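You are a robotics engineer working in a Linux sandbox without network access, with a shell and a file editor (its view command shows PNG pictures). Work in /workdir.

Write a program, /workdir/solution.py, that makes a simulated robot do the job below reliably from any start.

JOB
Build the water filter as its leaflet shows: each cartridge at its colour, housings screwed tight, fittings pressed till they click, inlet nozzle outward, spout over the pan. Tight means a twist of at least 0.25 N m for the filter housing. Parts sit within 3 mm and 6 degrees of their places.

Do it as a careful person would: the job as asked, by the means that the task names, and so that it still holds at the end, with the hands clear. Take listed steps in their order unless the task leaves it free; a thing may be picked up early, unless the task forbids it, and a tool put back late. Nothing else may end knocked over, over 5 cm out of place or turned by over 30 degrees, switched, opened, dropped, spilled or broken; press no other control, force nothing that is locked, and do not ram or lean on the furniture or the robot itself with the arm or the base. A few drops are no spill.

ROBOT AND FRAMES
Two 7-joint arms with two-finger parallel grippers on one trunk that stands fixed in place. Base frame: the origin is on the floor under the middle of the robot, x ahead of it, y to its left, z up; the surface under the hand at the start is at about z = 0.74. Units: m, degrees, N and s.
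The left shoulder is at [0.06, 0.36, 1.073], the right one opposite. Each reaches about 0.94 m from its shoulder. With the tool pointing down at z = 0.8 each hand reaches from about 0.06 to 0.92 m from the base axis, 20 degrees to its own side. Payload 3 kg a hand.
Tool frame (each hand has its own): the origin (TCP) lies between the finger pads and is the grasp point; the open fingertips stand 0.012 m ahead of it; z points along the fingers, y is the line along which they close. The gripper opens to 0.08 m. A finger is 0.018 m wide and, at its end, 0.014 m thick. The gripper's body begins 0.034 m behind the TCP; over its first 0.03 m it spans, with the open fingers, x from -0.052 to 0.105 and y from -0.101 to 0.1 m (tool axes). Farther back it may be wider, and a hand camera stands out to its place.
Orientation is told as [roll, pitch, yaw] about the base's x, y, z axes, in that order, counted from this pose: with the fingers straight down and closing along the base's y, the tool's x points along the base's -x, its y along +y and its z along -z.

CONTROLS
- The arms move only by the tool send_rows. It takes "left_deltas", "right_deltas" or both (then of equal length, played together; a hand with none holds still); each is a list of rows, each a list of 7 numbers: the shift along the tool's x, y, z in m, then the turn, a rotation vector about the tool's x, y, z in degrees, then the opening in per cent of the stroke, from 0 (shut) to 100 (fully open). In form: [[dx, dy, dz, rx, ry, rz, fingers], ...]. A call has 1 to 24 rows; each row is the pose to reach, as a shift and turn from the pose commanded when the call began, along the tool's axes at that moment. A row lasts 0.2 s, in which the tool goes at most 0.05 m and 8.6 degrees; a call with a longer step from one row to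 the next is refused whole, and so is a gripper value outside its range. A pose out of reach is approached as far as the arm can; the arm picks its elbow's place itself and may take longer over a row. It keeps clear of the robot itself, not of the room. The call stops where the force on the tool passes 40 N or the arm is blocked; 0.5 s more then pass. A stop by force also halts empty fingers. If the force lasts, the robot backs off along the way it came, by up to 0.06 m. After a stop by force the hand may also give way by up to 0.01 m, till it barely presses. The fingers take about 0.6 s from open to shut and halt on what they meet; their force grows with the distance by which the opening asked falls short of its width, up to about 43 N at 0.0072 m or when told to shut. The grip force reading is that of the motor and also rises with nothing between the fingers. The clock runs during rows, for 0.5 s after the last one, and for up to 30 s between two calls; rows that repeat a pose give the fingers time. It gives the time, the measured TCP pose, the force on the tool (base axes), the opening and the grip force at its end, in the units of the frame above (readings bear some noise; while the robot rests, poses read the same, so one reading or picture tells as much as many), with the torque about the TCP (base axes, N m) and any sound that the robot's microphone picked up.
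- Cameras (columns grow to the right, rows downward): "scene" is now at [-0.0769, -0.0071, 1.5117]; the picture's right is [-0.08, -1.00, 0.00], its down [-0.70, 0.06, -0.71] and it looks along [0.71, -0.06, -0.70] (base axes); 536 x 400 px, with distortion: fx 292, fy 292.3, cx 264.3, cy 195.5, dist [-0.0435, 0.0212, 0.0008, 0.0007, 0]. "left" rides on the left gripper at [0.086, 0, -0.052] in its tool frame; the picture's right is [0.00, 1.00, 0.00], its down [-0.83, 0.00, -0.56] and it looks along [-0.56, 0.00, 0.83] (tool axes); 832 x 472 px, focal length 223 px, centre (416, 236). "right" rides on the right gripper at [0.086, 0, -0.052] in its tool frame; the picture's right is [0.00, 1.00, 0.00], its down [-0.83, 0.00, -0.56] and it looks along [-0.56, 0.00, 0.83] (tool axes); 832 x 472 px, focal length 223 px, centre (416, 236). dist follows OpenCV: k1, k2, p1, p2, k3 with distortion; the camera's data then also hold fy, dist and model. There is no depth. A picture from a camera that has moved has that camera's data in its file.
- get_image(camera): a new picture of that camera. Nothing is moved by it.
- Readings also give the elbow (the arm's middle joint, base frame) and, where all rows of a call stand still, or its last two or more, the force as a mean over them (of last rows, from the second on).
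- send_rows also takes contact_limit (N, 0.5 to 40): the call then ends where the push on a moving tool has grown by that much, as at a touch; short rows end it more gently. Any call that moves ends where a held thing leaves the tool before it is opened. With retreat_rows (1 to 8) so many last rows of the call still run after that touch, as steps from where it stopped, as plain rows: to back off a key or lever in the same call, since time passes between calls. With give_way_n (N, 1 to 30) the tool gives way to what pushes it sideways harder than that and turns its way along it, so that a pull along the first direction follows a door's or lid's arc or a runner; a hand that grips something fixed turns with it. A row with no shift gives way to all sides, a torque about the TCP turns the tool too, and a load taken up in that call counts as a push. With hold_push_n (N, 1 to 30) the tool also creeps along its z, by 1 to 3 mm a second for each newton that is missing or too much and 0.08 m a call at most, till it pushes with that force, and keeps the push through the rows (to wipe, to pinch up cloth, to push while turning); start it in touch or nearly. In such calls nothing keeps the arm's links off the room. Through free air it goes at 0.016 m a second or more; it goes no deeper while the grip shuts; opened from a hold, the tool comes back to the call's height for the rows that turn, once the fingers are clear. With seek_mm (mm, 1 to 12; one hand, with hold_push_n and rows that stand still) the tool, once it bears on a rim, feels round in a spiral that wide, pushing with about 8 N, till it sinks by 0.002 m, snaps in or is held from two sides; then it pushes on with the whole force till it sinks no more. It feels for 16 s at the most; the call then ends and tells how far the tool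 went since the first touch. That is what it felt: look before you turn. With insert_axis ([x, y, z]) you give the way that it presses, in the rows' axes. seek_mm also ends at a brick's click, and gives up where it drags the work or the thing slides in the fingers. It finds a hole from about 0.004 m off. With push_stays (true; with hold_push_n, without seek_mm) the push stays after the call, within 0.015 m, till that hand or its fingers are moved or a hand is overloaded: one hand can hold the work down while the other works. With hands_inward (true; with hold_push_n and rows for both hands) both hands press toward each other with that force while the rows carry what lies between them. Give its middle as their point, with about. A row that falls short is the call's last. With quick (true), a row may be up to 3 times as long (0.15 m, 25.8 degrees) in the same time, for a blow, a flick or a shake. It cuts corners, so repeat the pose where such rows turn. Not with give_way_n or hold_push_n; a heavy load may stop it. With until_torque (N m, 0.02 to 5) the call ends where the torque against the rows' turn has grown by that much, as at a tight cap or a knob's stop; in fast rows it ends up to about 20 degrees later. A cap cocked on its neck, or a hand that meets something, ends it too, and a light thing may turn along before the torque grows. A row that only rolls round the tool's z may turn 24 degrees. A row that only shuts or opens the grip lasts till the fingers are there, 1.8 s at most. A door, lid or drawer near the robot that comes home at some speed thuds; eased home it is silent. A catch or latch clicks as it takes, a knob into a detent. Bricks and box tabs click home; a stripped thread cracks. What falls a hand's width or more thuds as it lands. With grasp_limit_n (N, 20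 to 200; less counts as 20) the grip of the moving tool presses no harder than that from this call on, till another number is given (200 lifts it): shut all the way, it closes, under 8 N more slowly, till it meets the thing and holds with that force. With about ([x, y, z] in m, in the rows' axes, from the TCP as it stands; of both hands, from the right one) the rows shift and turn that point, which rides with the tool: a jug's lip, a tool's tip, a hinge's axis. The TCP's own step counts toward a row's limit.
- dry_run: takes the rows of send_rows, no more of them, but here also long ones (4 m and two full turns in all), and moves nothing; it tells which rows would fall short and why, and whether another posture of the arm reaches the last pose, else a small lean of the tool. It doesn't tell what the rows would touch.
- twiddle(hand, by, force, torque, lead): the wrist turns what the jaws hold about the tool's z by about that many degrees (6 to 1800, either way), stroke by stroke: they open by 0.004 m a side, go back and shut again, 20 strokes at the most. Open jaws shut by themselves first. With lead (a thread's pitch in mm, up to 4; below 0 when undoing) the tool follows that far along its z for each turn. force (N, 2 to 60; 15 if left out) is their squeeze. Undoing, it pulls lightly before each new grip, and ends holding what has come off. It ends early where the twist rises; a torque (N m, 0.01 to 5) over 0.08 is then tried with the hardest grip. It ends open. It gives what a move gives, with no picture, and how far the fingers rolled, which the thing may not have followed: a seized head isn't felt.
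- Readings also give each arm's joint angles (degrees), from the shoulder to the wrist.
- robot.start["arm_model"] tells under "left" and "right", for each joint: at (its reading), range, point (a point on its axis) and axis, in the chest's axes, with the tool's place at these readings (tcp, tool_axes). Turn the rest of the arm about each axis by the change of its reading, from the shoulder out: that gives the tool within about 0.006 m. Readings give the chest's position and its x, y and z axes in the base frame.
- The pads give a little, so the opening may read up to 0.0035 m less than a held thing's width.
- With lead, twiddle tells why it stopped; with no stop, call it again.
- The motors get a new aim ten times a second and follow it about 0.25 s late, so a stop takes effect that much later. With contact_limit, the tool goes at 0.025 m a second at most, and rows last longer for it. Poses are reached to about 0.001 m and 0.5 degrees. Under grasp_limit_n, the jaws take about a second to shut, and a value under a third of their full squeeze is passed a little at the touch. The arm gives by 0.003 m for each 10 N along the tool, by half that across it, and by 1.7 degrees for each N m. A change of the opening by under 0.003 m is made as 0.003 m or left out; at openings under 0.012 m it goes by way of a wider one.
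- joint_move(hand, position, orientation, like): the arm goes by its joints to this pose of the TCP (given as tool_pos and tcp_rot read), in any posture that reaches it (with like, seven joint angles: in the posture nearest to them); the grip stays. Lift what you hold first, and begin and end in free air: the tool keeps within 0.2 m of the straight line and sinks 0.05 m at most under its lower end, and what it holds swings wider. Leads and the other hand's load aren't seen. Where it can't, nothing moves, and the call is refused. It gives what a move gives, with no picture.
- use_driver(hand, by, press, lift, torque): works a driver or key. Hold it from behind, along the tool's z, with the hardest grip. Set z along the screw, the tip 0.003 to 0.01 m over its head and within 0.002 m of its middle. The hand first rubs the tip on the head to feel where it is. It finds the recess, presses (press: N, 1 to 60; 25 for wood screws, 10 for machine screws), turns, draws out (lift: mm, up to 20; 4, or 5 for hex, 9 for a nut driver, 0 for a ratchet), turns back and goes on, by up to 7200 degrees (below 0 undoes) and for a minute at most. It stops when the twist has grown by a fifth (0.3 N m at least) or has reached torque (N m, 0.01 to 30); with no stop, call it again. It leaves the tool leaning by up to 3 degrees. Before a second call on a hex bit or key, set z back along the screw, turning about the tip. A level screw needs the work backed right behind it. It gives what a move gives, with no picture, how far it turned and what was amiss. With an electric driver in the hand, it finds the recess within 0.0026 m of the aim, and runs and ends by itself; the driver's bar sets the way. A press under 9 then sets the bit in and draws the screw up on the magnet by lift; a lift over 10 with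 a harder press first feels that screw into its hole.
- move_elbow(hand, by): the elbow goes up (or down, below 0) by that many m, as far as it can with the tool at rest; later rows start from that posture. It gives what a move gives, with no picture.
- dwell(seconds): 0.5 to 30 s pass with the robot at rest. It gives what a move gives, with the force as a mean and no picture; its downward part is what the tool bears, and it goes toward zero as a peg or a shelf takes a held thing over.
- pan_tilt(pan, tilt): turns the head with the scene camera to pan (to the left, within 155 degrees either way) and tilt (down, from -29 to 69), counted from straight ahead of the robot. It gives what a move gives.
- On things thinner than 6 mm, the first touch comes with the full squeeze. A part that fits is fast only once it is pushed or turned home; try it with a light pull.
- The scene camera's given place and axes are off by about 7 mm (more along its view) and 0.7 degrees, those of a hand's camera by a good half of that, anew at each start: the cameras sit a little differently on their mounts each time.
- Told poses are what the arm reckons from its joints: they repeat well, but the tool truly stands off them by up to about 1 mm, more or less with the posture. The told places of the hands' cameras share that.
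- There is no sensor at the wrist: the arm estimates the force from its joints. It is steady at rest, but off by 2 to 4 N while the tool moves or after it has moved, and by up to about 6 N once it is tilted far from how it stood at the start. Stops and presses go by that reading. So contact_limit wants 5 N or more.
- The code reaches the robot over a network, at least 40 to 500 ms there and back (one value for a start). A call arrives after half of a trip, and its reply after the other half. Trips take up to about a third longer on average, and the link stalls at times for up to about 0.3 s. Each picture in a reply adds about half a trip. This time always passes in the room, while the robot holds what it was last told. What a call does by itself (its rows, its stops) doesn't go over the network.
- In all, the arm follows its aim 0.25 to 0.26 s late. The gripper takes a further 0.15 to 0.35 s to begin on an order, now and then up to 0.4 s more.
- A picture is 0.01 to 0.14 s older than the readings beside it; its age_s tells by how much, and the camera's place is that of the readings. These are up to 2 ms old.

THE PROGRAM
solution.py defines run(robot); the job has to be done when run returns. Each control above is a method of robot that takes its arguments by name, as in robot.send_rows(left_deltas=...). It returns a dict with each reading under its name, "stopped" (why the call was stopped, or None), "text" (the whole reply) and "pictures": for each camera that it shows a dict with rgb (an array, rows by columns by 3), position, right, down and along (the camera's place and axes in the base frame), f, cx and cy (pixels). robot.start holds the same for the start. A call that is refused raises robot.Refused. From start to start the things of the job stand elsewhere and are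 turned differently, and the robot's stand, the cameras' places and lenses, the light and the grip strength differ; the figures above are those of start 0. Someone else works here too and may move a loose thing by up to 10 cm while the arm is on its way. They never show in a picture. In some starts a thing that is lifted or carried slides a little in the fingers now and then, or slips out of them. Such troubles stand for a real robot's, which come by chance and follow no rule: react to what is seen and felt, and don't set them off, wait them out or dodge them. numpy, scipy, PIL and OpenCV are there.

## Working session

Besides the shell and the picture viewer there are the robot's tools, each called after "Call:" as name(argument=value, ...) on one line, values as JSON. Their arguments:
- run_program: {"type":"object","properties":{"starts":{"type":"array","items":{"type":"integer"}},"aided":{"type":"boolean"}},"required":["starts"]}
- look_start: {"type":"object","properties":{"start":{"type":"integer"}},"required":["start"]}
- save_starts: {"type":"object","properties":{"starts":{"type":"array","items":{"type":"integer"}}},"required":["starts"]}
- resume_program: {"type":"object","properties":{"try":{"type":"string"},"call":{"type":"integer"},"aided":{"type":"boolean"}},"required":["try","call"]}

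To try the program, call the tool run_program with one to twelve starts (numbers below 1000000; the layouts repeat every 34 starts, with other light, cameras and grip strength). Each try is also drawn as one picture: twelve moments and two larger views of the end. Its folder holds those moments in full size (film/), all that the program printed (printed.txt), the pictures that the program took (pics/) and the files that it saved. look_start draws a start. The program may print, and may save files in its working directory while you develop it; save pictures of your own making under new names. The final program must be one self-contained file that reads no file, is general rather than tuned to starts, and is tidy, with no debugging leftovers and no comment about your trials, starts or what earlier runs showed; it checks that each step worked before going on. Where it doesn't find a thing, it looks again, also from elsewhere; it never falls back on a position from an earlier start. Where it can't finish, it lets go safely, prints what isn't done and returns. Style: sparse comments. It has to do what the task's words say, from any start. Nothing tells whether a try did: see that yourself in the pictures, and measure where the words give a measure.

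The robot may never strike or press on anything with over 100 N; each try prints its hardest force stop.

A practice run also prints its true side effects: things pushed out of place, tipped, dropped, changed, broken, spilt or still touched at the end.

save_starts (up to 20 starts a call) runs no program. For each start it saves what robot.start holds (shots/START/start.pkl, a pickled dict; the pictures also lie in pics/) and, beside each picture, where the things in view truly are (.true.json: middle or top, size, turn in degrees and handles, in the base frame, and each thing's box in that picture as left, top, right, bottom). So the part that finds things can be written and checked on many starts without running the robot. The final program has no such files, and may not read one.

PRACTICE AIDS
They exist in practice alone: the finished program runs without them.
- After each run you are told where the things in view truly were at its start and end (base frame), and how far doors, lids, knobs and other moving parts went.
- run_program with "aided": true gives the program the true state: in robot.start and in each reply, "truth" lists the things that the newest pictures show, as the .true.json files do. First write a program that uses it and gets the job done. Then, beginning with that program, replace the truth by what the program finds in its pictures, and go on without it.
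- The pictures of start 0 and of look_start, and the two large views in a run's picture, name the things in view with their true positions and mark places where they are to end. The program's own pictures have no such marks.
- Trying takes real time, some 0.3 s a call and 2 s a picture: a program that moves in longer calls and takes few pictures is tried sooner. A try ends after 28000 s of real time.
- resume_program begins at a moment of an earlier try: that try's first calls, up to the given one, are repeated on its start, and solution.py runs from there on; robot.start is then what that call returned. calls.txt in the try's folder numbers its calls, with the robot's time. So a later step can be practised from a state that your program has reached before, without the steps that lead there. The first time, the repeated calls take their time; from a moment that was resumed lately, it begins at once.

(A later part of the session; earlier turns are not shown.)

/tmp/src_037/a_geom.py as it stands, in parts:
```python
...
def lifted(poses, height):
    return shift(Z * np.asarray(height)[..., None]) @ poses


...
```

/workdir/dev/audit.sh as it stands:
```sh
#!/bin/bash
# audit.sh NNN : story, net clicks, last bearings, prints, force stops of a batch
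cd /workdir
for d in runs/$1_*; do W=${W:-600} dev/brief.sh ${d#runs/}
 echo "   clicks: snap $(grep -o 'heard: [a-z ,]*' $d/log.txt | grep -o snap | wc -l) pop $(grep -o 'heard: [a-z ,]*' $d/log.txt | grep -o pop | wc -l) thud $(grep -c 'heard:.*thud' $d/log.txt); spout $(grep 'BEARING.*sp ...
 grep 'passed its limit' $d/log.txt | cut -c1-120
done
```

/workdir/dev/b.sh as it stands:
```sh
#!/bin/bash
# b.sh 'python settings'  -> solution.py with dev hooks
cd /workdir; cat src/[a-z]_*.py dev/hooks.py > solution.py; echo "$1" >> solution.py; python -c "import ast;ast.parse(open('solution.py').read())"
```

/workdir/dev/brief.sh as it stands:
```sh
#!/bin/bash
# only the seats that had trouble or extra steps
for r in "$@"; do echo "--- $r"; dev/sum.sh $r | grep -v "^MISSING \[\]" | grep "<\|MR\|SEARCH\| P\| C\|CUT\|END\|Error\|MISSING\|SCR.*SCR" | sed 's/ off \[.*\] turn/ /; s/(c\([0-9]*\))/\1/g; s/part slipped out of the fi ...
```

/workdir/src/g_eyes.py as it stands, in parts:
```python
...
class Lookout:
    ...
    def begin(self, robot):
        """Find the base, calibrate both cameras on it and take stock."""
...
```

Call:
run_program(starts=[192,1038])

```text
start 192: the program ran to its end; ended at 213 s after 119 calls; force stops 0; side effects: none; picture: runs/043_start192/film.png
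truly, at the start (base frame, m): sealing ring middle [0.633, 0.385, 0.76], turned -90.0 degrees; sediment cartridge middle [0.707, 0.348, 0.796], turned 101.0 degrees; sealing ring middle [0.633, 0.295, 0.76], turned -90.0 degrees; carbon cartridge middle [0.727, 0.26, 0.796], turned 125.0 degrees; sealing ring middle [0.728, -0.32, 0.76], turned -90.0 degrees; mineral cartridge middle [0.744, 0.416, 0.796], turned -147.0 degrees; inlet sieve middle [0.758, -0.269, 0.762], turned -104.0 degrees; drip pan middle [0.619, -0.185, 0.758], turned 24.0 degrees; drip grid middle [0.51, -0.119, 0.752], turned 120.0 degrees; spout collar middle [0.813, -0.285, 0.762], turned -90.0 degrees; filter housing middle [0.815, 0.41, 0.809], turned -90.0 degrees; filter housing middle [0.815, 0.322, 0.809], turned -90.0 degrees; filter housing middle [0.815, 0.234, 0.809], turned -90.0 degrees; link tube middle [0.863, 0.157, 0.753], turned -31.0 degrees; link tube middle [0.888, 0.064, 0.747], turned -123.0 degrees; inlet elbow middle [0.728, -0.196, 0.769], turned -90.0 degrees
truly, at the end (base frame, m): sealing ring middle [0.633, 0.385, 0.76], turned -90.0 degrees; sediment cartridge middle [0.707, 0.348, 0.796], turned 101.0 degrees; sealing ring middle [0.633, 0.295, 0.76], turned -90.0 degrees; carbon cartridge middle [0.727, 0.26, 0.796], turned 125.0 degrees; sealing ring middle [0.728, -0.32, 0.76], turned -90.0 degrees; mineral cartridge middle [0.744, 0.416, 0.796], turned -147.0 degrees; inlet sieve middle [0.758, -0.269, 0.762], turned -104.0 degrees; drip pan middle [0.619, -0.185, 0.758], turned 24.0 degrees; drip grid middle [0.51, -0.119, 0.752], turned 120.0 degrees; spout collar middle [0.813, -0.285, 0.762], turned -90.0 degrees; filter housing middle [0.815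, 0.41, 0.809], turned -90.0 degrees; filter housing middle [0.815, 0.322, 0.809], turned -90.0 degrees; filter housing middle [0.815, 0.234, 0.809], turned -90.0 degrees; link tube middle [0.863, 0.157, 0.753], turned -31.0 degrees; link tube middle [0.628, 0.137, 0.798], turned 90.0 degrees; inlet elbow middle [0.728, -0.196, 0.769], turned -90.0 degrees
cut short

start 1038: the program ran to its end; ended at 209 s after 121 calls; force stops 0; side effects: none; picture: runs/043_start1038/film.png
truly, at the start (base frame, m): sealing ring middle [0.583, 0.435, 0.76], turned -90.0 degrees; sediment cartridge middle [0.709, 0.381, 0.796], turned -118.0 degrees; sealing ring middle [0.583, 0.345, 0.76], turned -90.0 degrees; carbon cartridge middle [0.668, 0.324, 0.796], turned -90.0 degrees; sealing ring middle [0.678, -0.27, 0.76], turned -90.0 degrees; mineral cartridge middle [0.733, 0.483, 0.796], turned 49.0 degrees; inlet sieve middle [0.736, -0.295, 0.762], turned -66.0 degrees; drip pan middle [0.593, -0.15, 0.758], turned -90.0 degrees; drip grid middle [0.542, -0.272, 0.761], turned 58.0 degrees; spout collar middle [0.763, -0.235, 0.762], turned -90.0 degrees; filter housing middle [0.813, 0.473, 0.775], turned 43.0 degrees; filter housing middle [0.782, 0.371, 0.776], turned -35.0 degrees; filter housing middle [0.765, 0.284, 0.809], turned -90.0 degrees; link tube middle [0.833, 0.278, 0.747], turned -93.0 degrees; link tube middle [0.82, 0.141, 0.753], turned 108.0 degrees; inlet elbow middle [0.672, -0.209, 0.76], turned 132.0 degrees
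truly, at the end (base frame, m): sealing ring middle [0.583, 0.435, 0.76], turned -90.0 degrees; sediment cartridge middle [0.709, 0.381, 0.796], turned -118.0 degrees; sealing ring middle [0.583, 0.345, 0.76], turned -90.0 degrees; carbon cartridge middle [0.668, 0.324, 0.796], turned -90.0 degrees; sealing ring middle [0.678, -0.27, 0.76], turned -90.0 degrees; mineral cartridge middle [0.733, 0.483, 0.796], turned 49.0 degrees; inlet sieve middle [0.736, -0.295, 0.762], turned -66.0 degrees; drip pan middle [0.593, -0.15, 0.758], turned -90.0 degrees; drip grid middle [0.542, -0.272, 0.761], turned 58.0 degrees; spout collar middle [0.763, -0.235, 0.762], turned -90.0 degrees; filter housing middle [0.813, 0.473, 0.775], turned 43.0 degrees; filter housing middle [0.782, 0.371, 0.776], turned -35.0 degrees; filter housing middle [0.765, 0.284, 0.809], turned -90.0 degrees; link tube middle [0.833, 0.278, 0.747], turned -93.0 degrees; link tube middle [0.578, 0.187, 0.798], turned 90.0 degrees; inlet elbow middle [0.672, -0.209, 0.76], turned 132.0 degrees
cut short
```

```bash
cd /workdir && head -12 runs/043_start192/log.txt | cut -c1-130; W=300 dev/audit.sh 043
rm -rf /tmp/src_044; cp -r src /tmp/src_044; dev/b.sh 'TROUBLES=22'
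```

```text
    c1 5.3 l send_  p=(450.0 219.5 1099.5) F=[1.0, 2.0, 0.0] gap=80.0 
    c2 7.2 r send_  p=(450.2 -219.7 1099.7) F=[1.0, 2.0, 0.0] gap=80.0 
    c3 8.3 l dwell  p=(449.8 219.9 1099.7) F=[1.0, 1.0, 0.0] gap=80.0 
    c5 9.7 r dwell  p=(450.4 -219.8 1099.8) F=[-0.0, 1.0, 0.0] gap=80.0 
    c7 12.9 l send_  p=(600.3 220.7 1099.6) F=[1.0, 1.0, -0.0] gap=80.0 
    c8 15.2 r send_  p=(600.1 -219.8 1100.1) F=[-1.0, 2.0, 1.0] gap=80.0 
    c9 16.3 l dwell  p=(600.3 220.7 1099.6) F=[2.0, 2.0, 0.0] gap=80.0 
    c11 17.7 r dwell  p=(599.9 -219.6 1099.8) F=[1.0, 3.0, 2.0] gap=80.0 
    c13 21.3 r joint  p=(-376.1 -402.1 1150.2) F=[-0.0, 1.0, 2.0] gap=80.0 dq=0 
    c14 22.2 l send_  p=(-75.8 178.6 1099.6) F=[2.0, 2.0, 0.0] gap=80.0 
    c15 24.7 l joint  p=(-43.7 50.7 934.7) F=[3.0, 1.0, 0.0] gap=80.0 dq=0 
    c16 25.8 l dwell  p=(-43.7 51.0 935.0) F=[3.0, 1.0, 0.0] gap=80.0 
--- 043_start1038
CUT SHORT
END [c121 t208.6 r174 u77]
   clicks: snap 1 pop 0 thud 0; spout ; rolls  cut short
--- 043_start192
CUT SHORT
END [c119 t213.1 r164 u69]
   clicks: snap 1 pop 0 thud 0; spout ; rolls  cut short
```

Call:
run_program(starts=[200,201,202,203,218,220,221,223,226,227])

```text
start 200: the program ran to its end; ended at 2738 s after 1492 calls; force stops 0; side effects: none; picture: runs/044_start200/film.png
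truly, at the start (base frame, m): sealing ring middle [0.583, 0.335, 0.76], turned -90.0 degrees; sediment cartridge middle [0.668, 0.292, 0.796], turned -90.0 degrees; sealing ring middle [0.583, 0.245, 0.76], turned -90.0 degrees; carbon cartridge middle [0.668, 0.224, 0.796], turned -90.0 degrees; sealing ring middle [0.678, -0.37, 0.76], turned -90.0 degrees; mineral cartridge middle [0.668, 0.36, 0.796], turned -90.0 degrees; inlet sieve middle [0.724, -0.376, 0.762], turned -1.0 degrees; drip pan middle [0.593, -0.25, 0.758], turned -90.0 degrees; drip grid middle [0.562, -0.38, 0.761], turned -134.0 degrees; spout collar middle [0.763, -0.335, 0.762], turned -90.0 degrees; filter housing middle [0.754, 0.385, 0.776], turned 88.0 degrees; filter housing middle [0.814, 0.262, 0.775], turned -52.0 degrees; filter housing middle [0.765, 0.184, 0.809], turned -90.0 degrees; link tube middle [0.816, 0.079, 0.752], turned 2.0 degrees; link tube middle [0.792, -0.016, 0.756], turned -151.0 degrees; inlet elbow middle [0.835, -0.302, 0.751], turned -155.0 degrees
truly, at the end (base frame, m): sediment cartridge middle [0.668, 0.12, 0.838], turned -120.0 degrees; carbon cartridge middle [0.668, 0.035, 0.838], turned -105.0 degrees; mineral cartridge middle [0.668, -0.05, 0.838], turned -117.0 degrees; drip pan middle [0.589, -0.14, 0.788], turned -90.0 degrees; drip grid middle [0.589, -0.139, 0.795], turned -90.0 degrees; spout collar middle [0.673, -0.14, 0.783], turned -61.0 degrees; filter housing middle [0.668, -0.05, 0.843], turned 51.0 degrees; filter housing middle [0.668, 0.035, 0.843], turned 107.0 degrees; filter housing middle [0.669, 0.12, 0.843], turned 76.0 degrees; link tube middle [0.578, 0.021, 0.798], turned 90.0 degrees; link tube middle [0.579,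 0.087, 0.798], turned 90.0 degrees; inlet elbow middle [0.579, 0.154, 0.799], turned -91.0 degrees; flush stopper middle [0.578, -0.029, 0.795], turned -57.0 degrees; tap knob middle [0.578, -0.071, 0.811], turned -73.0 degrees; filter spout middle [0.632, -0.14, 0.86], turned -90.0 degrees

start 201: the program ran to its end; ended at 2034 s after 1110 calls; force stops 0; side effects: none; picture: runs/044_start201/film.png
truly, at the start (base frame, m): sealing ring middle [0.633, 0.285, 0.76], turned -90.0 degrees; sediment cartridge middle [0.719, 0.226, 0.796], turned 133.0 degrees; sealing ring middle [0.633, 0.195, 0.76], turned -90.0 degrees; carbon cartridge middle [0.718, 0.174, 0.796], turned -90.0 degrees; sealing ring middle [0.728, -0.42, 0.76], turned -90.0 degrees; mineral cartridge middle [0.738, 0.34, 0.796], turned -55.0 degrees; inlet sieve middle [0.773, -0.352, 0.762], turned 164.0 degrees; drip pan middle [0.459, -0.24, 0.749], turned 119.0 degrees; drip grid middle [0.655, -0.447, 0.761], turned -170.0 degrees; spout collar middle [0.813, -0.385, 0.762], turned -90.0 degrees; filter housing middle [0.849, 0.347, 0.775], turned 0.0 degrees; filter housing middle [0.815, 0.222, 0.809], turned -90.0 degrees; filter housing middle [0.842, 0.143, 0.775], turned 0.0 degrees; link tube middle [0.867, -0.022, 0.752], turned 1.0 degrees; link tube middle [0.801, -0.065, 0.756], turned -57.0 degrees; inlet elbow middle [0.728, -0.296, 0.769], turned -90.0 degrees
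truly, at the end (base frame, m): sealing ring middle [0.719, -0.015, 0.781], turned -84.0 degrees; sediment cartridge middle [0.719, 0.07, 0.838], turned 129.0 degrees; sealing ring middle [0.719, 0.069, 0.781], turned -27.0 degrees; carbon cartridge middle [0.719, -0.015, 0.838], turned -87.0 degrees; mineral cartridge middle [0.719, -0.1, 0.838], turned -135.0 degrees; drip pan middle [0.64, -0.189, 0.788], turned 90.0 degrees; drip grid middle [0.64, -0.189, 0.795], turned -90.0 degrees; spout collar middle [0.723, -0.19, 0.783], turned -90.0 degrees; filter housing middle [0.719, -0.1, 0.843], turned 41.0 degrees; filter housing middle [0.719, 0.07, 0.843], turned 81.0 degrees; filter housing middle [0.719, -0.015, 0.843], turned -2.0 degrees; link tube middle [0.629, -0.029, 0.798], turned 90.0 degrees; link tube middle [0.629, 0.037, 0.798], turned 90.0 degrees; inlet elbow middle [0.63, 0.104, 0.799], turned -90.0 degrees; flush stopper middle [0.629, -0.079, 0.795], turned -143.0 degrees; tap knob middle [0.629, -0.121, 0.811], turned 137.0 degrees

start 202: the program ran to its end; ended at 1876 s after 1048 calls; force stops 0; side effects: none; picture: runs/044_start202/film.png
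truly, at the start (base frame, m): sealing ring middle [0.583, 0.285, 0.76], turned -90.0 degrees; sediment cartridge middle [0.679, 0.222, 0.796], turned 96.0 degrees; sealing ring middle [0.583, 0.195, 0.76], turned -90.0 degrees; carbon cartridge middle [0.668, 0.174, 0.796], turned -90.0 degrees; sealing ring middle [0.678, -0.42, 0.76], turned -90.0 degrees; mineral cartridge middle [0.668, 0.31, 0.796], turned -90.0 degrees; inlet sieve middle [0.822, -0.35, 0.745], turned 90.0 degrees; drip pan middle [0.511, -0.298, 0.754], turned 63.0 degrees; drip grid middle [0.574, -0.424, 0.761], turned 41.0 degrees; spout collar middle [0.763, -0.385, 0.762], turned -90.0 degrees; filter housing middle [0.765, 0.31, 0.809], turned -90.0 degrees; filter housing middle [0.762, 0.193, 0.776], turned -58.0 degrees; filter housing middle [0.846, 0.077, 0.767], turned -4.0 degrees; link tube middle [0.824, -0.014, 0.752], turned -57.0 degrees; link tube middle [0.753, -0.19, 0.756], turned 145.0 degrees; inlet elbow middle [0.678, -0.296, 0.769], turned -90.0 degrees
truly, at the end (base frame, m): sealing ring middle [0.668, 0.069, 0.781], turned -113.0 degrees; sediment cartridge middle [0.668, 0.07, 0.838], turned 93.0 degrees; sealing ring middle [0.667, -0.015, 0.781], turned -89.0 degrees; carbon cartridge middle [0.668, -0.016, 0.838], turned -121.0 degrees; sealing ring middle [0.668, -0.1, 0.781], turned -86.0 degrees; mineral cartridge middle [0.667, -0.101, 0.838], turned -136.0 degrees; drip pan middle [0.589, -0.189, 0.788], turned 90.0 degrees; drip grid middle [0.59, -0.189, 0.795], turned 90.0 degrees; spout collar middle [0.672, -0.19, 0.783], turned -90.0 degrees; filter housing middle [0.668, 0.07, 0.843], turned 48.0 degrees; filter housing middle [0.668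, -0.015, 0.843], turned -46.0 degrees; filter housing middle [0.668, -0.1, 0.843], turned 44.0 degrees; link tube middle [0.578, -0.029, 0.798], turned 90.0 degrees; link tube middle [0.578, 0.037, 0.798], turned 89.0 degrees; inlet elbow middle [0.579, 0.104, 0.799], turned -91.0 degrees; flush stopper middle [0.578, -0.079, 0.795], turned 143.0 degrees

start 203: the program ran to its end; ended at 1763 s after 970 calls; force stops 0; side effects: none; picture: runs/044_start203/film.png
truly, at the start (base frame, m): sealing ring middle [0.583, 0.385, 0.76], turned -90.0 degrees; sediment cartridge middle [0.649, 0.35, 0.796], turned 128.0 degrees; sealing ring middle [0.583, 0.295, 0.76], turned -90.0 degrees; carbon cartridge middle [0.7, 0.284, 0.796], turned -79.0 degrees; sealing ring middle [0.678, -0.32, 0.76], turned -90.0 degrees; mineral cartridge middle [0.668, 0.41, 0.796], turned -90.0 degrees; inlet sieve middle [0.798, -0.237, 0.762], turned -119.0 degrees; drip pan middle [0.555, -0.187, 0.758], turned -155.0 degrees; drip grid middle [0.511, -0.315, 0.757], turned 31.0 degrees; spout collar middle [0.763, -0.285, 0.762], turned -90.0 degrees; filter housing middle [0.782, 0.434, 0.775], turned 0.0 degrees; filter housing middle [0.774, 0.324, 0.775], turned 0.0 degrees; filter housing middle [0.813, 0.234, 0.775], turned -47.0 degrees; link tube middle [0.757, 0.172, 0.756], turned -98.0 degrees; link tube middle [0.804, 0.066, 0.756], turned 101.0 degrees; inlet elbow middle [0.678, -0.196, 0.769], turned -90.0 degrees
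truly, at the end (base frame, m): sealing ring middle [0.67, 0.17, 0.781], turned -119.0 degrees; sediment cartridge middle [0.669, 0.17, 0.838], turned 98.0 degrees; sealing ring middle [0.669, 0.085, 0.781], turned -91.0 degrees; carbon cartridge middle [0.669, 0.085, 0.838], turned -104.0 degrees; mineral cartridge middle [0.669, 0.0, 0.838], turned -117.0 degrees; drip pan middle [0.589, -0.089, 0.788], turned -90.0 degrees; drip grid middle [0.589, -0.089, 0.795], turned 90.0 degrees; spout collar middle [0.673, -0.089, 0.783], turned -90.0 degrees; filter housing middle [0.669, 0.0, 0.843], turned 40.0 degrees; filter housing middle [0.67, 0.085, 0.843], turned 45.0 degrees; filter housing middle [0.67, 0.17, 0.843], turned -113.0 degrees; link tube middle [0.58, 0.072, 0.798], turned 89.0 degrees; link tube middle [0.58, 0.138, 0.798], turned 90.0 degrees; inlet elbow middle [0.58, 0.204, 0.799], turned -91.0 degrees; flush stopper middle [0.579, 0.022, 0.795], turned -137.0 degrees; tap knob middle [0.579, -0.02, 0.811], turned -97.0 degrees

start 218: the program ran to its end; ended at 2244 s after 1223 calls; force stops 0; side effects: none; picture: runs/044_start218/film.png
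truly, at the start (base frame, m): sealing ring middle [0.583, 0.285, 0.76], turned -90.0 degrees; sediment cartridge middle [0.701, 0.242, 0.796], turned -62.0 degrees; sealing ring middle [0.583, 0.195, 0.76], turned -90.0 degrees; carbon cartridge middle [0.681, 0.17, 0.796], turned 163.0 degrees; sealing ring middle [0.678, -0.42, 0.76], turned -90.0 degrees; mineral cartridge middle [0.717, 0.306, 0.796], turned -113.0 degrees; inlet sieve middle [0.819, -0.322, 0.753], turned 7.0 degrees; drip pan middle [0.512, -0.331, 0.754], turned 134.0 degrees; drip grid middle [0.477, -0.176, 0.752], turned -73.0 degrees; spout collar middle [0.763, -0.385, 0.762], turned -90.0 degrees; filter housing middle [0.788, 0.308, 0.776], turned 0.0 degrees; filter housing middle [0.79, 0.21, 0.775], turned 0.0 degrees; filter housing middle [0.765, 0.134, 0.809], turned -90.0 degrees; link tube middle [0.804, -0.066, 0.754], turned -155.0 degrees; link tube middle [0.822, -0.002, 0.752], turned -162.0 degrees; inlet elbow middle [0.623, -0.272, 0.76], turned 13.0 degrees
truly, at the end (base frame, m): sediment cartridge middle [0.668, 0.07, 0.838], turned -78.0 degrees; sealing ring middle [0.668, -0.014, 0.781], turned -91.0 degrees; carbon cartridge middle [0.668, -0.014, 0.838], turned 161.0 degrees; sealing ring middle [0.668, -0.099, 0.781], turned -90.0 degrees; mineral cartridge middle [0.667, -0.1, 0.838], turned -126.0 degrees; drip pan middle [0.588, -0.189, 0.788], turned 90.0 degrees; drip grid middle [0.589, -0.189, 0.795], turned -90.0 degrees; spout collar middle [0.673, -0.19, 0.783], turned -175.0 degrees; filter housing middle [0.668, -0.015, 0.843], turned 51.0 degrees; filter housing middle [0.668, -0.1, 0.843], turned 20.0 degrees; filter housing middle [0.668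, 0.07, 0.843], turned 97.0 degrees; link tube middle [0.578, -0.029, 0.798], turned 90.0 degrees; link tube middle [0.578, 0.037, 0.798], turned 90.0 degrees; inlet elbow middle [0.578, 0.104, 0.799], turned -90.0 degrees; flush stopper middle [0.578, -0.079, 0.795], turned -130.0 degrees; tap knob middle [0.578, -0.121, 0.811], turned -21.0 degrees

start 220: the program ran to its end; ended at 1913 s after 982 calls; force stops 0; side effects: none; picture: runs/044_start220/film.png
truly, at the start (base frame, m): sealing ring middle [0.583, 0.285, 0.76], turned -90.0 degrees; sediment cartridge middle [0.668, 0.242, 0.796], turned -90.0 degrees; sealing ring middle [0.583, 0.195, 0.76], turned -90.0 degrees; carbon cartridge middle [0.697, 0.164, 0.796], turned 1.0 degrees; sealing ring middle [0.678, -0.42, 0.76], turned -90.0 degrees; mineral cartridge middle [0.652, 0.297, 0.796], turned -87.0 degrees; inlet sieve middle [0.802, -0.372, 0.762], turned 149.0 degrees; drip pan middle [0.457, -0.216, 0.749], turned -109.0 degrees; drip grid middle [0.563, -0.355, 0.761], turned -77.0 degrees; spout collar middle [0.763, -0.385, 0.762], turned -90.0 degrees; filter housing middle [0.746, 0.334, 0.776], turned 7.0 degrees; filter housing middle [0.765, 0.222, 0.809], turned -90.0 degrees; filter housing middle [0.765, 0.134, 0.809], turned -90.0 degrees; link tube middle [0.805, 0.016, 0.753], turned 29.0 degrees; link tube middle [0.836, 0.08, 0.747], turned -83.0 degrees; inlet elbow middle [0.669, -0.34, 0.76], turned -133.0 degrees
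truly, at the end (base frame, m): sealing ring middle [0.667, 0.07, 0.781], turned -152.0 degrees; sediment cartridge middle [0.667, 0.071, 0.838], turned -106.0 degrees; sealing ring middle [0.668, -0.1, 0.781], turned -90.0 degrees; carbon cartridge middle [0.667, -0.015, 0.838], turned -8.0 degrees; sealing ring middle [0.667, -0.014, 0.781], turned -29.0 degrees; mineral cartridge middle [0.668, -0.1, 0.838], turned -138.0 degrees; drip pan middle [0.589, -0.19, 0.788], turned -90.0 degrees; drip grid middle [0.59, -0.189, 0.795], turned -90.0 degrees; spout collar middle [0.673, -0.189, 0.783], turned 90.0 degrees; filter housing middle [0.668, -0.1, 0.843], turned 14.0 degrees; filter housing middle [0.668, 0.07, 0.843], turned 62.0 degrees; filter housing middle [0.668, -0.015, 0.843], turned 67.0 degrees; link tube middle [0.578, 0.037, 0.798], turned 90.0 degrees; link tube middle [0.578, -0.029, 0.798], turned 90.0 degrees; inlet elbow middle [0.577, 0.104, 0.799], turned -89.0 degrees; flush stopper middle [0.578, -0.079, 0.795], turned -97.0 degrees

start 221: the program ran to its end; ended at 2074 s after 1102 calls; force stops 0; side effects: none; picture: runs/044_start221/film.png
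truly, at the start (base frame, m): sealing ring middle [0.583, 0.485, 0.76], turned -90.0 degrees; sediment cartridge middle [0.7, 0.425, 0.796], turned 115.0 degrees; sealing ring middle [0.583, 0.395, 0.76], turned -90.0 degrees; carbon cartridge middle [0.668, 0.374, 0.796], turned -90.0 degrees; sealing ring middle [0.678, -0.22, 0.76], turned -90.0 degrees; mineral cartridge middle [0.736, 0.544, 0.796], turned 172.0 degrees; inlet sieve middle [0.697, -0.153, 0.762], turned -29.0 degrees; drip pan middle [0.417, -0.087, 0.749], turned -113.0 degrees; drip grid middle [0.531, -0.241, 0.757], turned -45.0 degrees; spout collar middle [0.763, -0.185, 0.762], turned -90.0 degrees; filter housing middle [0.846, 0.518, 0.768], turned 0.0 degrees; filter housing middle [0.765, 0.422, 0.809], turned -90.0 degrees; filter housing middle [0.851, 0.332, 0.767], turned 0.0 degrees; link tube middle [0.841, 0.219, 0.747], turned -106.0 degrees; link tube middle [0.767, 0.132, 0.756], turned 178.0 degrees; inlet elbow middle [0.632, -0.084, 0.76], turned -8.0 degrees
truly, at the end (base frame, m): sealing ring middle [0.668, 0.27, 0.781], turned -119.0 degrees; sediment cartridge middle [0.668, 0.271, 0.838], turned 101.0 degrees; sealing ring middle [0.668, 0.186, 0.781], turned -88.0 degrees; carbon cartridge middle [0.668, 0.185, 0.838], turned -91.0 degrees; sealing ring middle [0.668, 0.1, 0.781], turned -28.0 degrees; mineral cartridge middle [0.668, 0.1, 0.838], turned 128.0 degrees; drip pan middle [0.589, 0.011, 0.788], turned -90.0 degrees; drip grid middle [0.59, 0.012, 0.795], turned -90.0 degrees; spout collar middle [0.673, 0.01, 0.783], turned -60.0 degrees; filter housing middle [0.668, 0.101, 0.843], turned -73.0 degrees; filter housing middle [0.669, 0.271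, 0.843], turned 69.0 degrees; filter housing middle [0.668, 0.186, 0.843], turned 117.0 degrees; link tube middle [0.578, 0.172, 0.798], turned 90.0 degrees; link tube middle [0.579, 0.238, 0.798], turned 90.0 degrees; inlet elbow middle [0.579, 0.305, 0.799], turned -89.0 degrees; flush stopper middle [0.578, 0.122, 0.795], turned 130.0 degrees

start 223: the program ran to its end; ended at 2104 s after 1110 calls; force stops 0; side effects: none; picture: runs/044_start223/film.png
truly, at the start (base frame, m): sealing ring middle [0.633, 0.335, 0.76], turned -90.0 degrees; sediment cartridge middle [0.718, 0.292, 0.796], turned -90.0 degrees; sealing ring middle [0.633, 0.245, 0.76], turned -90.0 degrees; carbon cartridge middle [0.718, 0.224, 0.796], turned -90.0 degrees; sealing ring middle [0.728, -0.37, 0.76], turned -90.0 degrees; mineral cartridge middle [0.762, 0.351, 0.796], turned -70.0 degrees; inlet sieve middle [0.809, -0.407, 0.762], turned -84.0 degrees; drip pan middle [0.523, -0.135, 0.749], turned 179.0 degrees; drip grid middle [0.618, -0.368, 0.761], turned -33.0 degrees; spout collar middle [0.813, -0.335, 0.762], turned -90.0 degrees; filter housing middle [0.847, 0.37, 0.776], turned -17.0 degrees; filter housing middle [0.862, 0.281, 0.775], turned 30.0 degrees; filter housing middle [0.88, 0.176, 0.772], turned -21.0 degrees; link tube middle [0.821, 0.105, 0.766], turned -90.0 degrees; link tube middle [0.848, 0.037, 0.756], turned -100.0 degrees; inlet elbow middle [0.869, -0.257, 0.754], turned -10.0 degrees
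truly, at the end (base frame, m): sediment cartridge middle [0.719, 0.119, 0.838], turned -100.0 degrees; carbon cartridge middle [0.718, 0.035, 0.838], turned -111.0 degrees; mineral cartridge middle [0.718, -0.05, 0.838], turned -93.0 degrees; drip pan middle [0.638, -0.139, 0.788], turned -91.0 degrees; drip grid middle [0.639, -0.139, 0.795], turned -91.0 degrees; spout collar middle [0.722, -0.14, 0.783], turned -152.0 degrees; filter housing middle [0.719, 0.035, 0.843], turned 24.0 degrees; filter housing middle [0.72, 0.12, 0.843], turned -134.0 degrees; filter housing middle [0.718, -0.05, 0.843], turned 100.0 degrees; link tube middle [0.63, 0.088, 0.798], turned -91.0 degrees; link tube middle [0.629, 0.022, 0.798], turned 89.0 degrees; inlet elbow middle [0.63, 0.154, 0.799], turned -91.0 degrees; flush stopper middle [0.628, -0.028, 0.795], turned -108.0 degrees; tap knob middle [0.628, -0.07, 0.811], turned -74.0 degrees; filter spout middle [0.682, -0.141, 0.86], turned -89.0 degrees

start 226: the program ran to its end; ended at 1816 s after 1025 calls; force stops 0; side effects: none; picture: runs/044_start226/film.png
truly, at the start (base frame, m): sealing ring middle [0.633, 0.385, 0.76], turned -90.0 degrees; sediment cartridge middle [0.707, 0.348, 0.796], turned 101.0 degrees; sealing ring middle [0.633, 0.295, 0.76], turned -90.0 degrees; carbon cartridge middle [0.727, 0.26, 0.796], turned 125.0 degrees; sealing ring middle [0.728, -0.32, 0.76], turned -90.0 degrees; mineral cartridge middle [0.744, 0.416, 0.796], turned -147.0 degrees; inlet sieve middle [0.758, -0.269, 0.762], turned -104.0 degrees; drip pan middle [0.619, -0.185, 0.758], turned 24.0 degrees; drip grid middle [0.51, -0.119, 0.752], turned 120.0 degrees; spout collar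 middle [0.813, -0.285, 0.762], turned -90.0 degrees; filter housing middle [0.815, 0.41, 0.809], turned -90.0 degrees; filter housing middle [0.815, 0.322, 0.809], turned -90.0 degrees; filter housing middle [0.815, 0.234, 0.809], turned -90.0 degrees; link tube middle [0.863, 0.157, 0.753], turned -31.0 degrees; link tube middle [0.888, 0.064, 0.747], turned -123.0 degrees; inlet elbow middle [0.728, -0.196, 0.769], turned -90.0 degrees
truly, at the end (base frame, m): sediment cartridge middle [0.719, 0.171, 0.838], turned 95.0 degrees; carbon cartridge middle [0.718, 0.085, 0.838], turned 124.0 degrees; mineral cartridge middle [0.718, 0.0, 0.838], turned 171.0 degrees; drip pan middle [0.639, -0.089, 0.788], turned 90.0 degrees; drip grid middle [0.639, -0.089, 0.795], turned 90.0 degrees; spout collar middle [0.723, -0.09, 0.783], turned -60.0 degrees; filter housing middle [0.719, 0.085, 0.843], turned 29.0 degrees; filter housing middle [0.719, 0.17, 0.843], turned 82.0 degrees; filter housing middle [0.719, 0.0, 0.843], turned 55.0 degrees; link tube middle [0.629, 0.072, 0.798], turned 90.0 degrees; link tube middle [0.629, 0.138, 0.798], turned 90.0 degrees; inlet elbow middle [0.63, 0.204, 0.799], turned -91.0 degrees; flush stopper middle [0.629, 0.022, 0.795], turned -134.0 degrees; tap knob middle [0.629, -0.02, 0.811], turned 102.0 degrees; filter spout middle [0.683, -0.09, 0.86], turned -89.0 degrees

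start 227: the program ran to its end; ended at 2038 s after 1139 calls; force stops 0; side effects: none; picture: runs/044_start227/film.png
truly, at the start (base frame, m): sealing ring middle [0.633, 0.285, 0.76], turned -90.0 degrees; sediment cartridge middle [0.762, 0.248, 0.796], turned 163.0 degrees; sealing ring middle [0.633, 0.195, 0.76], turned -90.0 degrees; carbon cartridge middle [0.753, 0.188, 0.796], turned -65.0 degrees; sealing ring middle [0.728, -0.42, 0.76], turned -90.0 degrees; mineral cartridge middle [0.7, 0.299, 0.796], turned 151.0 degrees; inlet sieve middle [0.869, -0.467, 0.753], turned 41.0 degrees; drip pan middle [0.586, -0.298, 0.758], turned 95.0 degrees; drip grid middle [0.583, -0.437, 0.757], turned 146.0 degrees; spout collar middle [0.813, -0.385, 0.762], turned -90.0 degrees; filter housing middle [0.841, 0.306, 0.775], turned 0.0 degrees; filter housing middle [0.867, 0.213, 0.774], turned -27.0 degrees; filter housing middle [0.815, 0.134, 0.809], turned -90.0 degrees; link tube middle [0.89, -0.145, 0.747], turned 91.0 degrees; link tube middle [0.891, 0.049, 0.747], turned -126.0 degrees; inlet elbow middle [0.728, -0.296, 0.769], turned -90.0 degrees
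truly, at the end (base frame, m): sediment cartridge middle [0.721, 0.068, 0.838], turned 138.0 degrees; sealing ring middle [0.72, -0.017, 0.781], turned -120.0 degrees; carbon cartridge middle [0.719, -0.016, 0.838], turned -72.0 degrees; mineral cartridge middle [0.718, -0.101, 0.838], turned 50.0 degrees; drip pan middle [0.638, -0.19, 0.788], turned 89.0 degrees; drip grid middle [0.639, -0.189, 0.795], turned 89.0 degrees; spout collar middle [0.722, -0.191, 0.783], turned 149.0 degrees; filter housing middle [0.72, -0.016, 0.843], turned -53.0 degrees; filter housing middle [0.718, -0.101, 0.843], turned 34.0 degrees; filter housing middle [0.721, 0.069, 0.843], turned 94.0 degrees; link tube middle [0.631, 0.038, 0.798], turned 89.0 degrees; link tube middle [0.63, -0.028, 0.798], turned 89.0 degrees; inlet elbow middle [0.632, 0.104, 0.799], turned -92.0 degrees; flush stopper middle [0.629, -0.078, 0.795], turned -101.0 degrees; tap knob middle [0.628, -0.12, 0.811], turned -114.0 degrees; filter spout middle [0.681, -0.192, 0.86], turned -89.0 degrees
```

```bash
cd /workdir; ls; wc -l src/*.py; W=500 dev/audit.sh 044 2>&1 | head -80
```

```text
dev
pics
runs
shots
solution.py
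src
start0
   240 src/a_geom.py
   181 src/b_models.py
   431 src/c_vision.py
   313 src/d_arm.py
    91 src/e_bench.py
   189 src/f_plan.py
   229 src/g_eyes.py
   255 src/h_hands.py
   293 src/i_job.py
  2222 total
--- 044_start200
 MR f:spout210 f:stopp243 d:stopp274 => stopper  0.0 [c337
 f:colla509 <spout collar holds against a pull> d:colla529 => collar  2.6 [c561
 d:ring621 <things have been moved> SEARCH d:ring852 <slip> SEARCH d:ring892 => ring  0.3 [c930
 SEARCH f:housi1361 d:housi1396 SCR => housing  0.5 [c1445
END [c1492 t2737.5 r2841 u691]
   clicks: snap 7 pop 0 thud 0; spout -0.3 (45.2 -135.7 860.6); rolls 936 918 906  
--- 044_start201
 f:stopp262 d:stopp294 P => stopper  0.0 [c375
 d:grid707 <slip> SEARCH d:grid752 => grid  0.2 [c786
END [c1108 t2034.3 r2117 u359]
   clicks: snap 8 pop 1 thud 0; spout -1.0 (45.3 -135.4 860.4); rolls 909 920 937  
--- 044_start202
 MR s:housi70 <stopped row 7> MR f:housi103 f:link136 s:link167 d:link201 => tube  0.0 [c232
 d:housi922 <place is out of reach> d:housi955 SCR => housing  0.2 [c1005
END [c1048 t1875.5 r2160 u392]
   clicks: snap 7 pop 0 thud 0; spout -1.6 (45.0 -135.3 860.4); rolls 901 890 910  
--- 044_start203
 d:ring507 P => ring  0.6 [c559
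END [c970 t1762.8 r2044 u364]
   clicks: snap 7 pop 0 thud 0; spout 1.2 (45.0 -135.4 860.3); rolls 920 912 895  
--- 044_start218
 f:link104 <fingers have missed the link tube> f:link143 s:link175 d:link209 => tube  0.0 [c240
 MR f:spout273 f:stopp308 d:stopp340 => stopper  0.0 [c375
 MR s:housi375 f:valve408 d:valve441 => valve  0.0 [c473
 f:colla545 <spout collar holds against a pull> s:colla565 <fingers have missed the spout collar> f:colla595 d:colla625 => collar  1.0 [c659
 d:grid833 <drip grid isn't where it was> SEARCH d:grid882 => grid  0.2 [c917
END [c1223 t2244.1 r2379 u510]
   clicks: snap 7 pop 0 thud 0; spout 0.4 (44.9 -135.3 860.4); rolls 894 911 904  
--- 044_start220
 f:link40 d:link76 <stopped row 2> => tube  0.0 [c108
 MR s:housi108 s:link139 d:link176 => tube  0.0 [c202
END [c982 t1912.9 r2136 u364]
   clicks: snap 7 pop 0 thud 0; spout 0.7 (45.4 -134.7 860.3); rolls 894 894 904  
--- 044_start221
 f:link73 <link tube isn't to be seen in the fingers> s:link107 d:link139 => tube  0.0 [c169
 MR f:spout214 f:stopp247 d:stopp278 => stopper  0.0 [c340
 f:valve340 <tap valve lies otherwise than it seemed> f:valve365 d:valve396 => valve  0.0 [c430
 d:housi856 SCR SCR => housing  0.7 [c913
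 d:housi970 <stopped row 6> d:housi1000 SCR => housing  0.8 [c1052
END [c1102 t2074.0 r2122 u348]
   clicks: snap 7 pop 0 thud 0; spout 0.3 (45.1 -135.3 860.4); rolls 973 15 918 894  
--- 044_start223
 f:valve297 d:valve332 <slip> SEARCH d:valve374 => valve  0.0 [c408
 d:knob555 <tap knob lies otherwise than it seemed> d:knob580 => knob  0.0 [c610
 d:housi898 SCR SCR => housing  0.6 [c961
END [c1110 t2104.3 r2143 u360]
   clicks: snap 7 pop 0 thud 0; spout 1.1 (45.0 -135.1 860.2); rolls 944 1 913 906  
--- 044_start226
 f:link41 d:link74 <stopped row 2> => tube  0.0 [c107
 f:link107 <fingers have missed the link tube> MR s:housi142 f:link173 s:link205 d:link238 => tube  0.0 [c268
 MR f:spout307 d:stopp341 => stopper  0.0 [c375
 d:valve375 P => valve  0.0 [c432
END [c1025 t1815.6 r1983 u334]
   clicks: snap 7 pop 0 thud 0; spout 0.1 (45.0 -135.4 860.1); rolls 916 908 913  
--- 044_start227
 f:link54 d:link86 <link tube isn't where it was> SEARCH d:link131 => tube  0.0 [c163
 MR f:valve163 MR s:housi197 MR f:housi231 f:link263 <link tube isn't to be seen in the fingers> s:link296 d:link330 => tube  0.0 [c361
 d:valve475 P => valve  0.0 [c528
 d:housi1031 SCR SCR => housing  0.9 [c1097
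END [c1139 t2037.9 r2145 u365]
   clicks: snap 7 pop 0 thud 0; spout 1.6 (44.7 -135.6 860.6); rolls 909 900 971 10  
```

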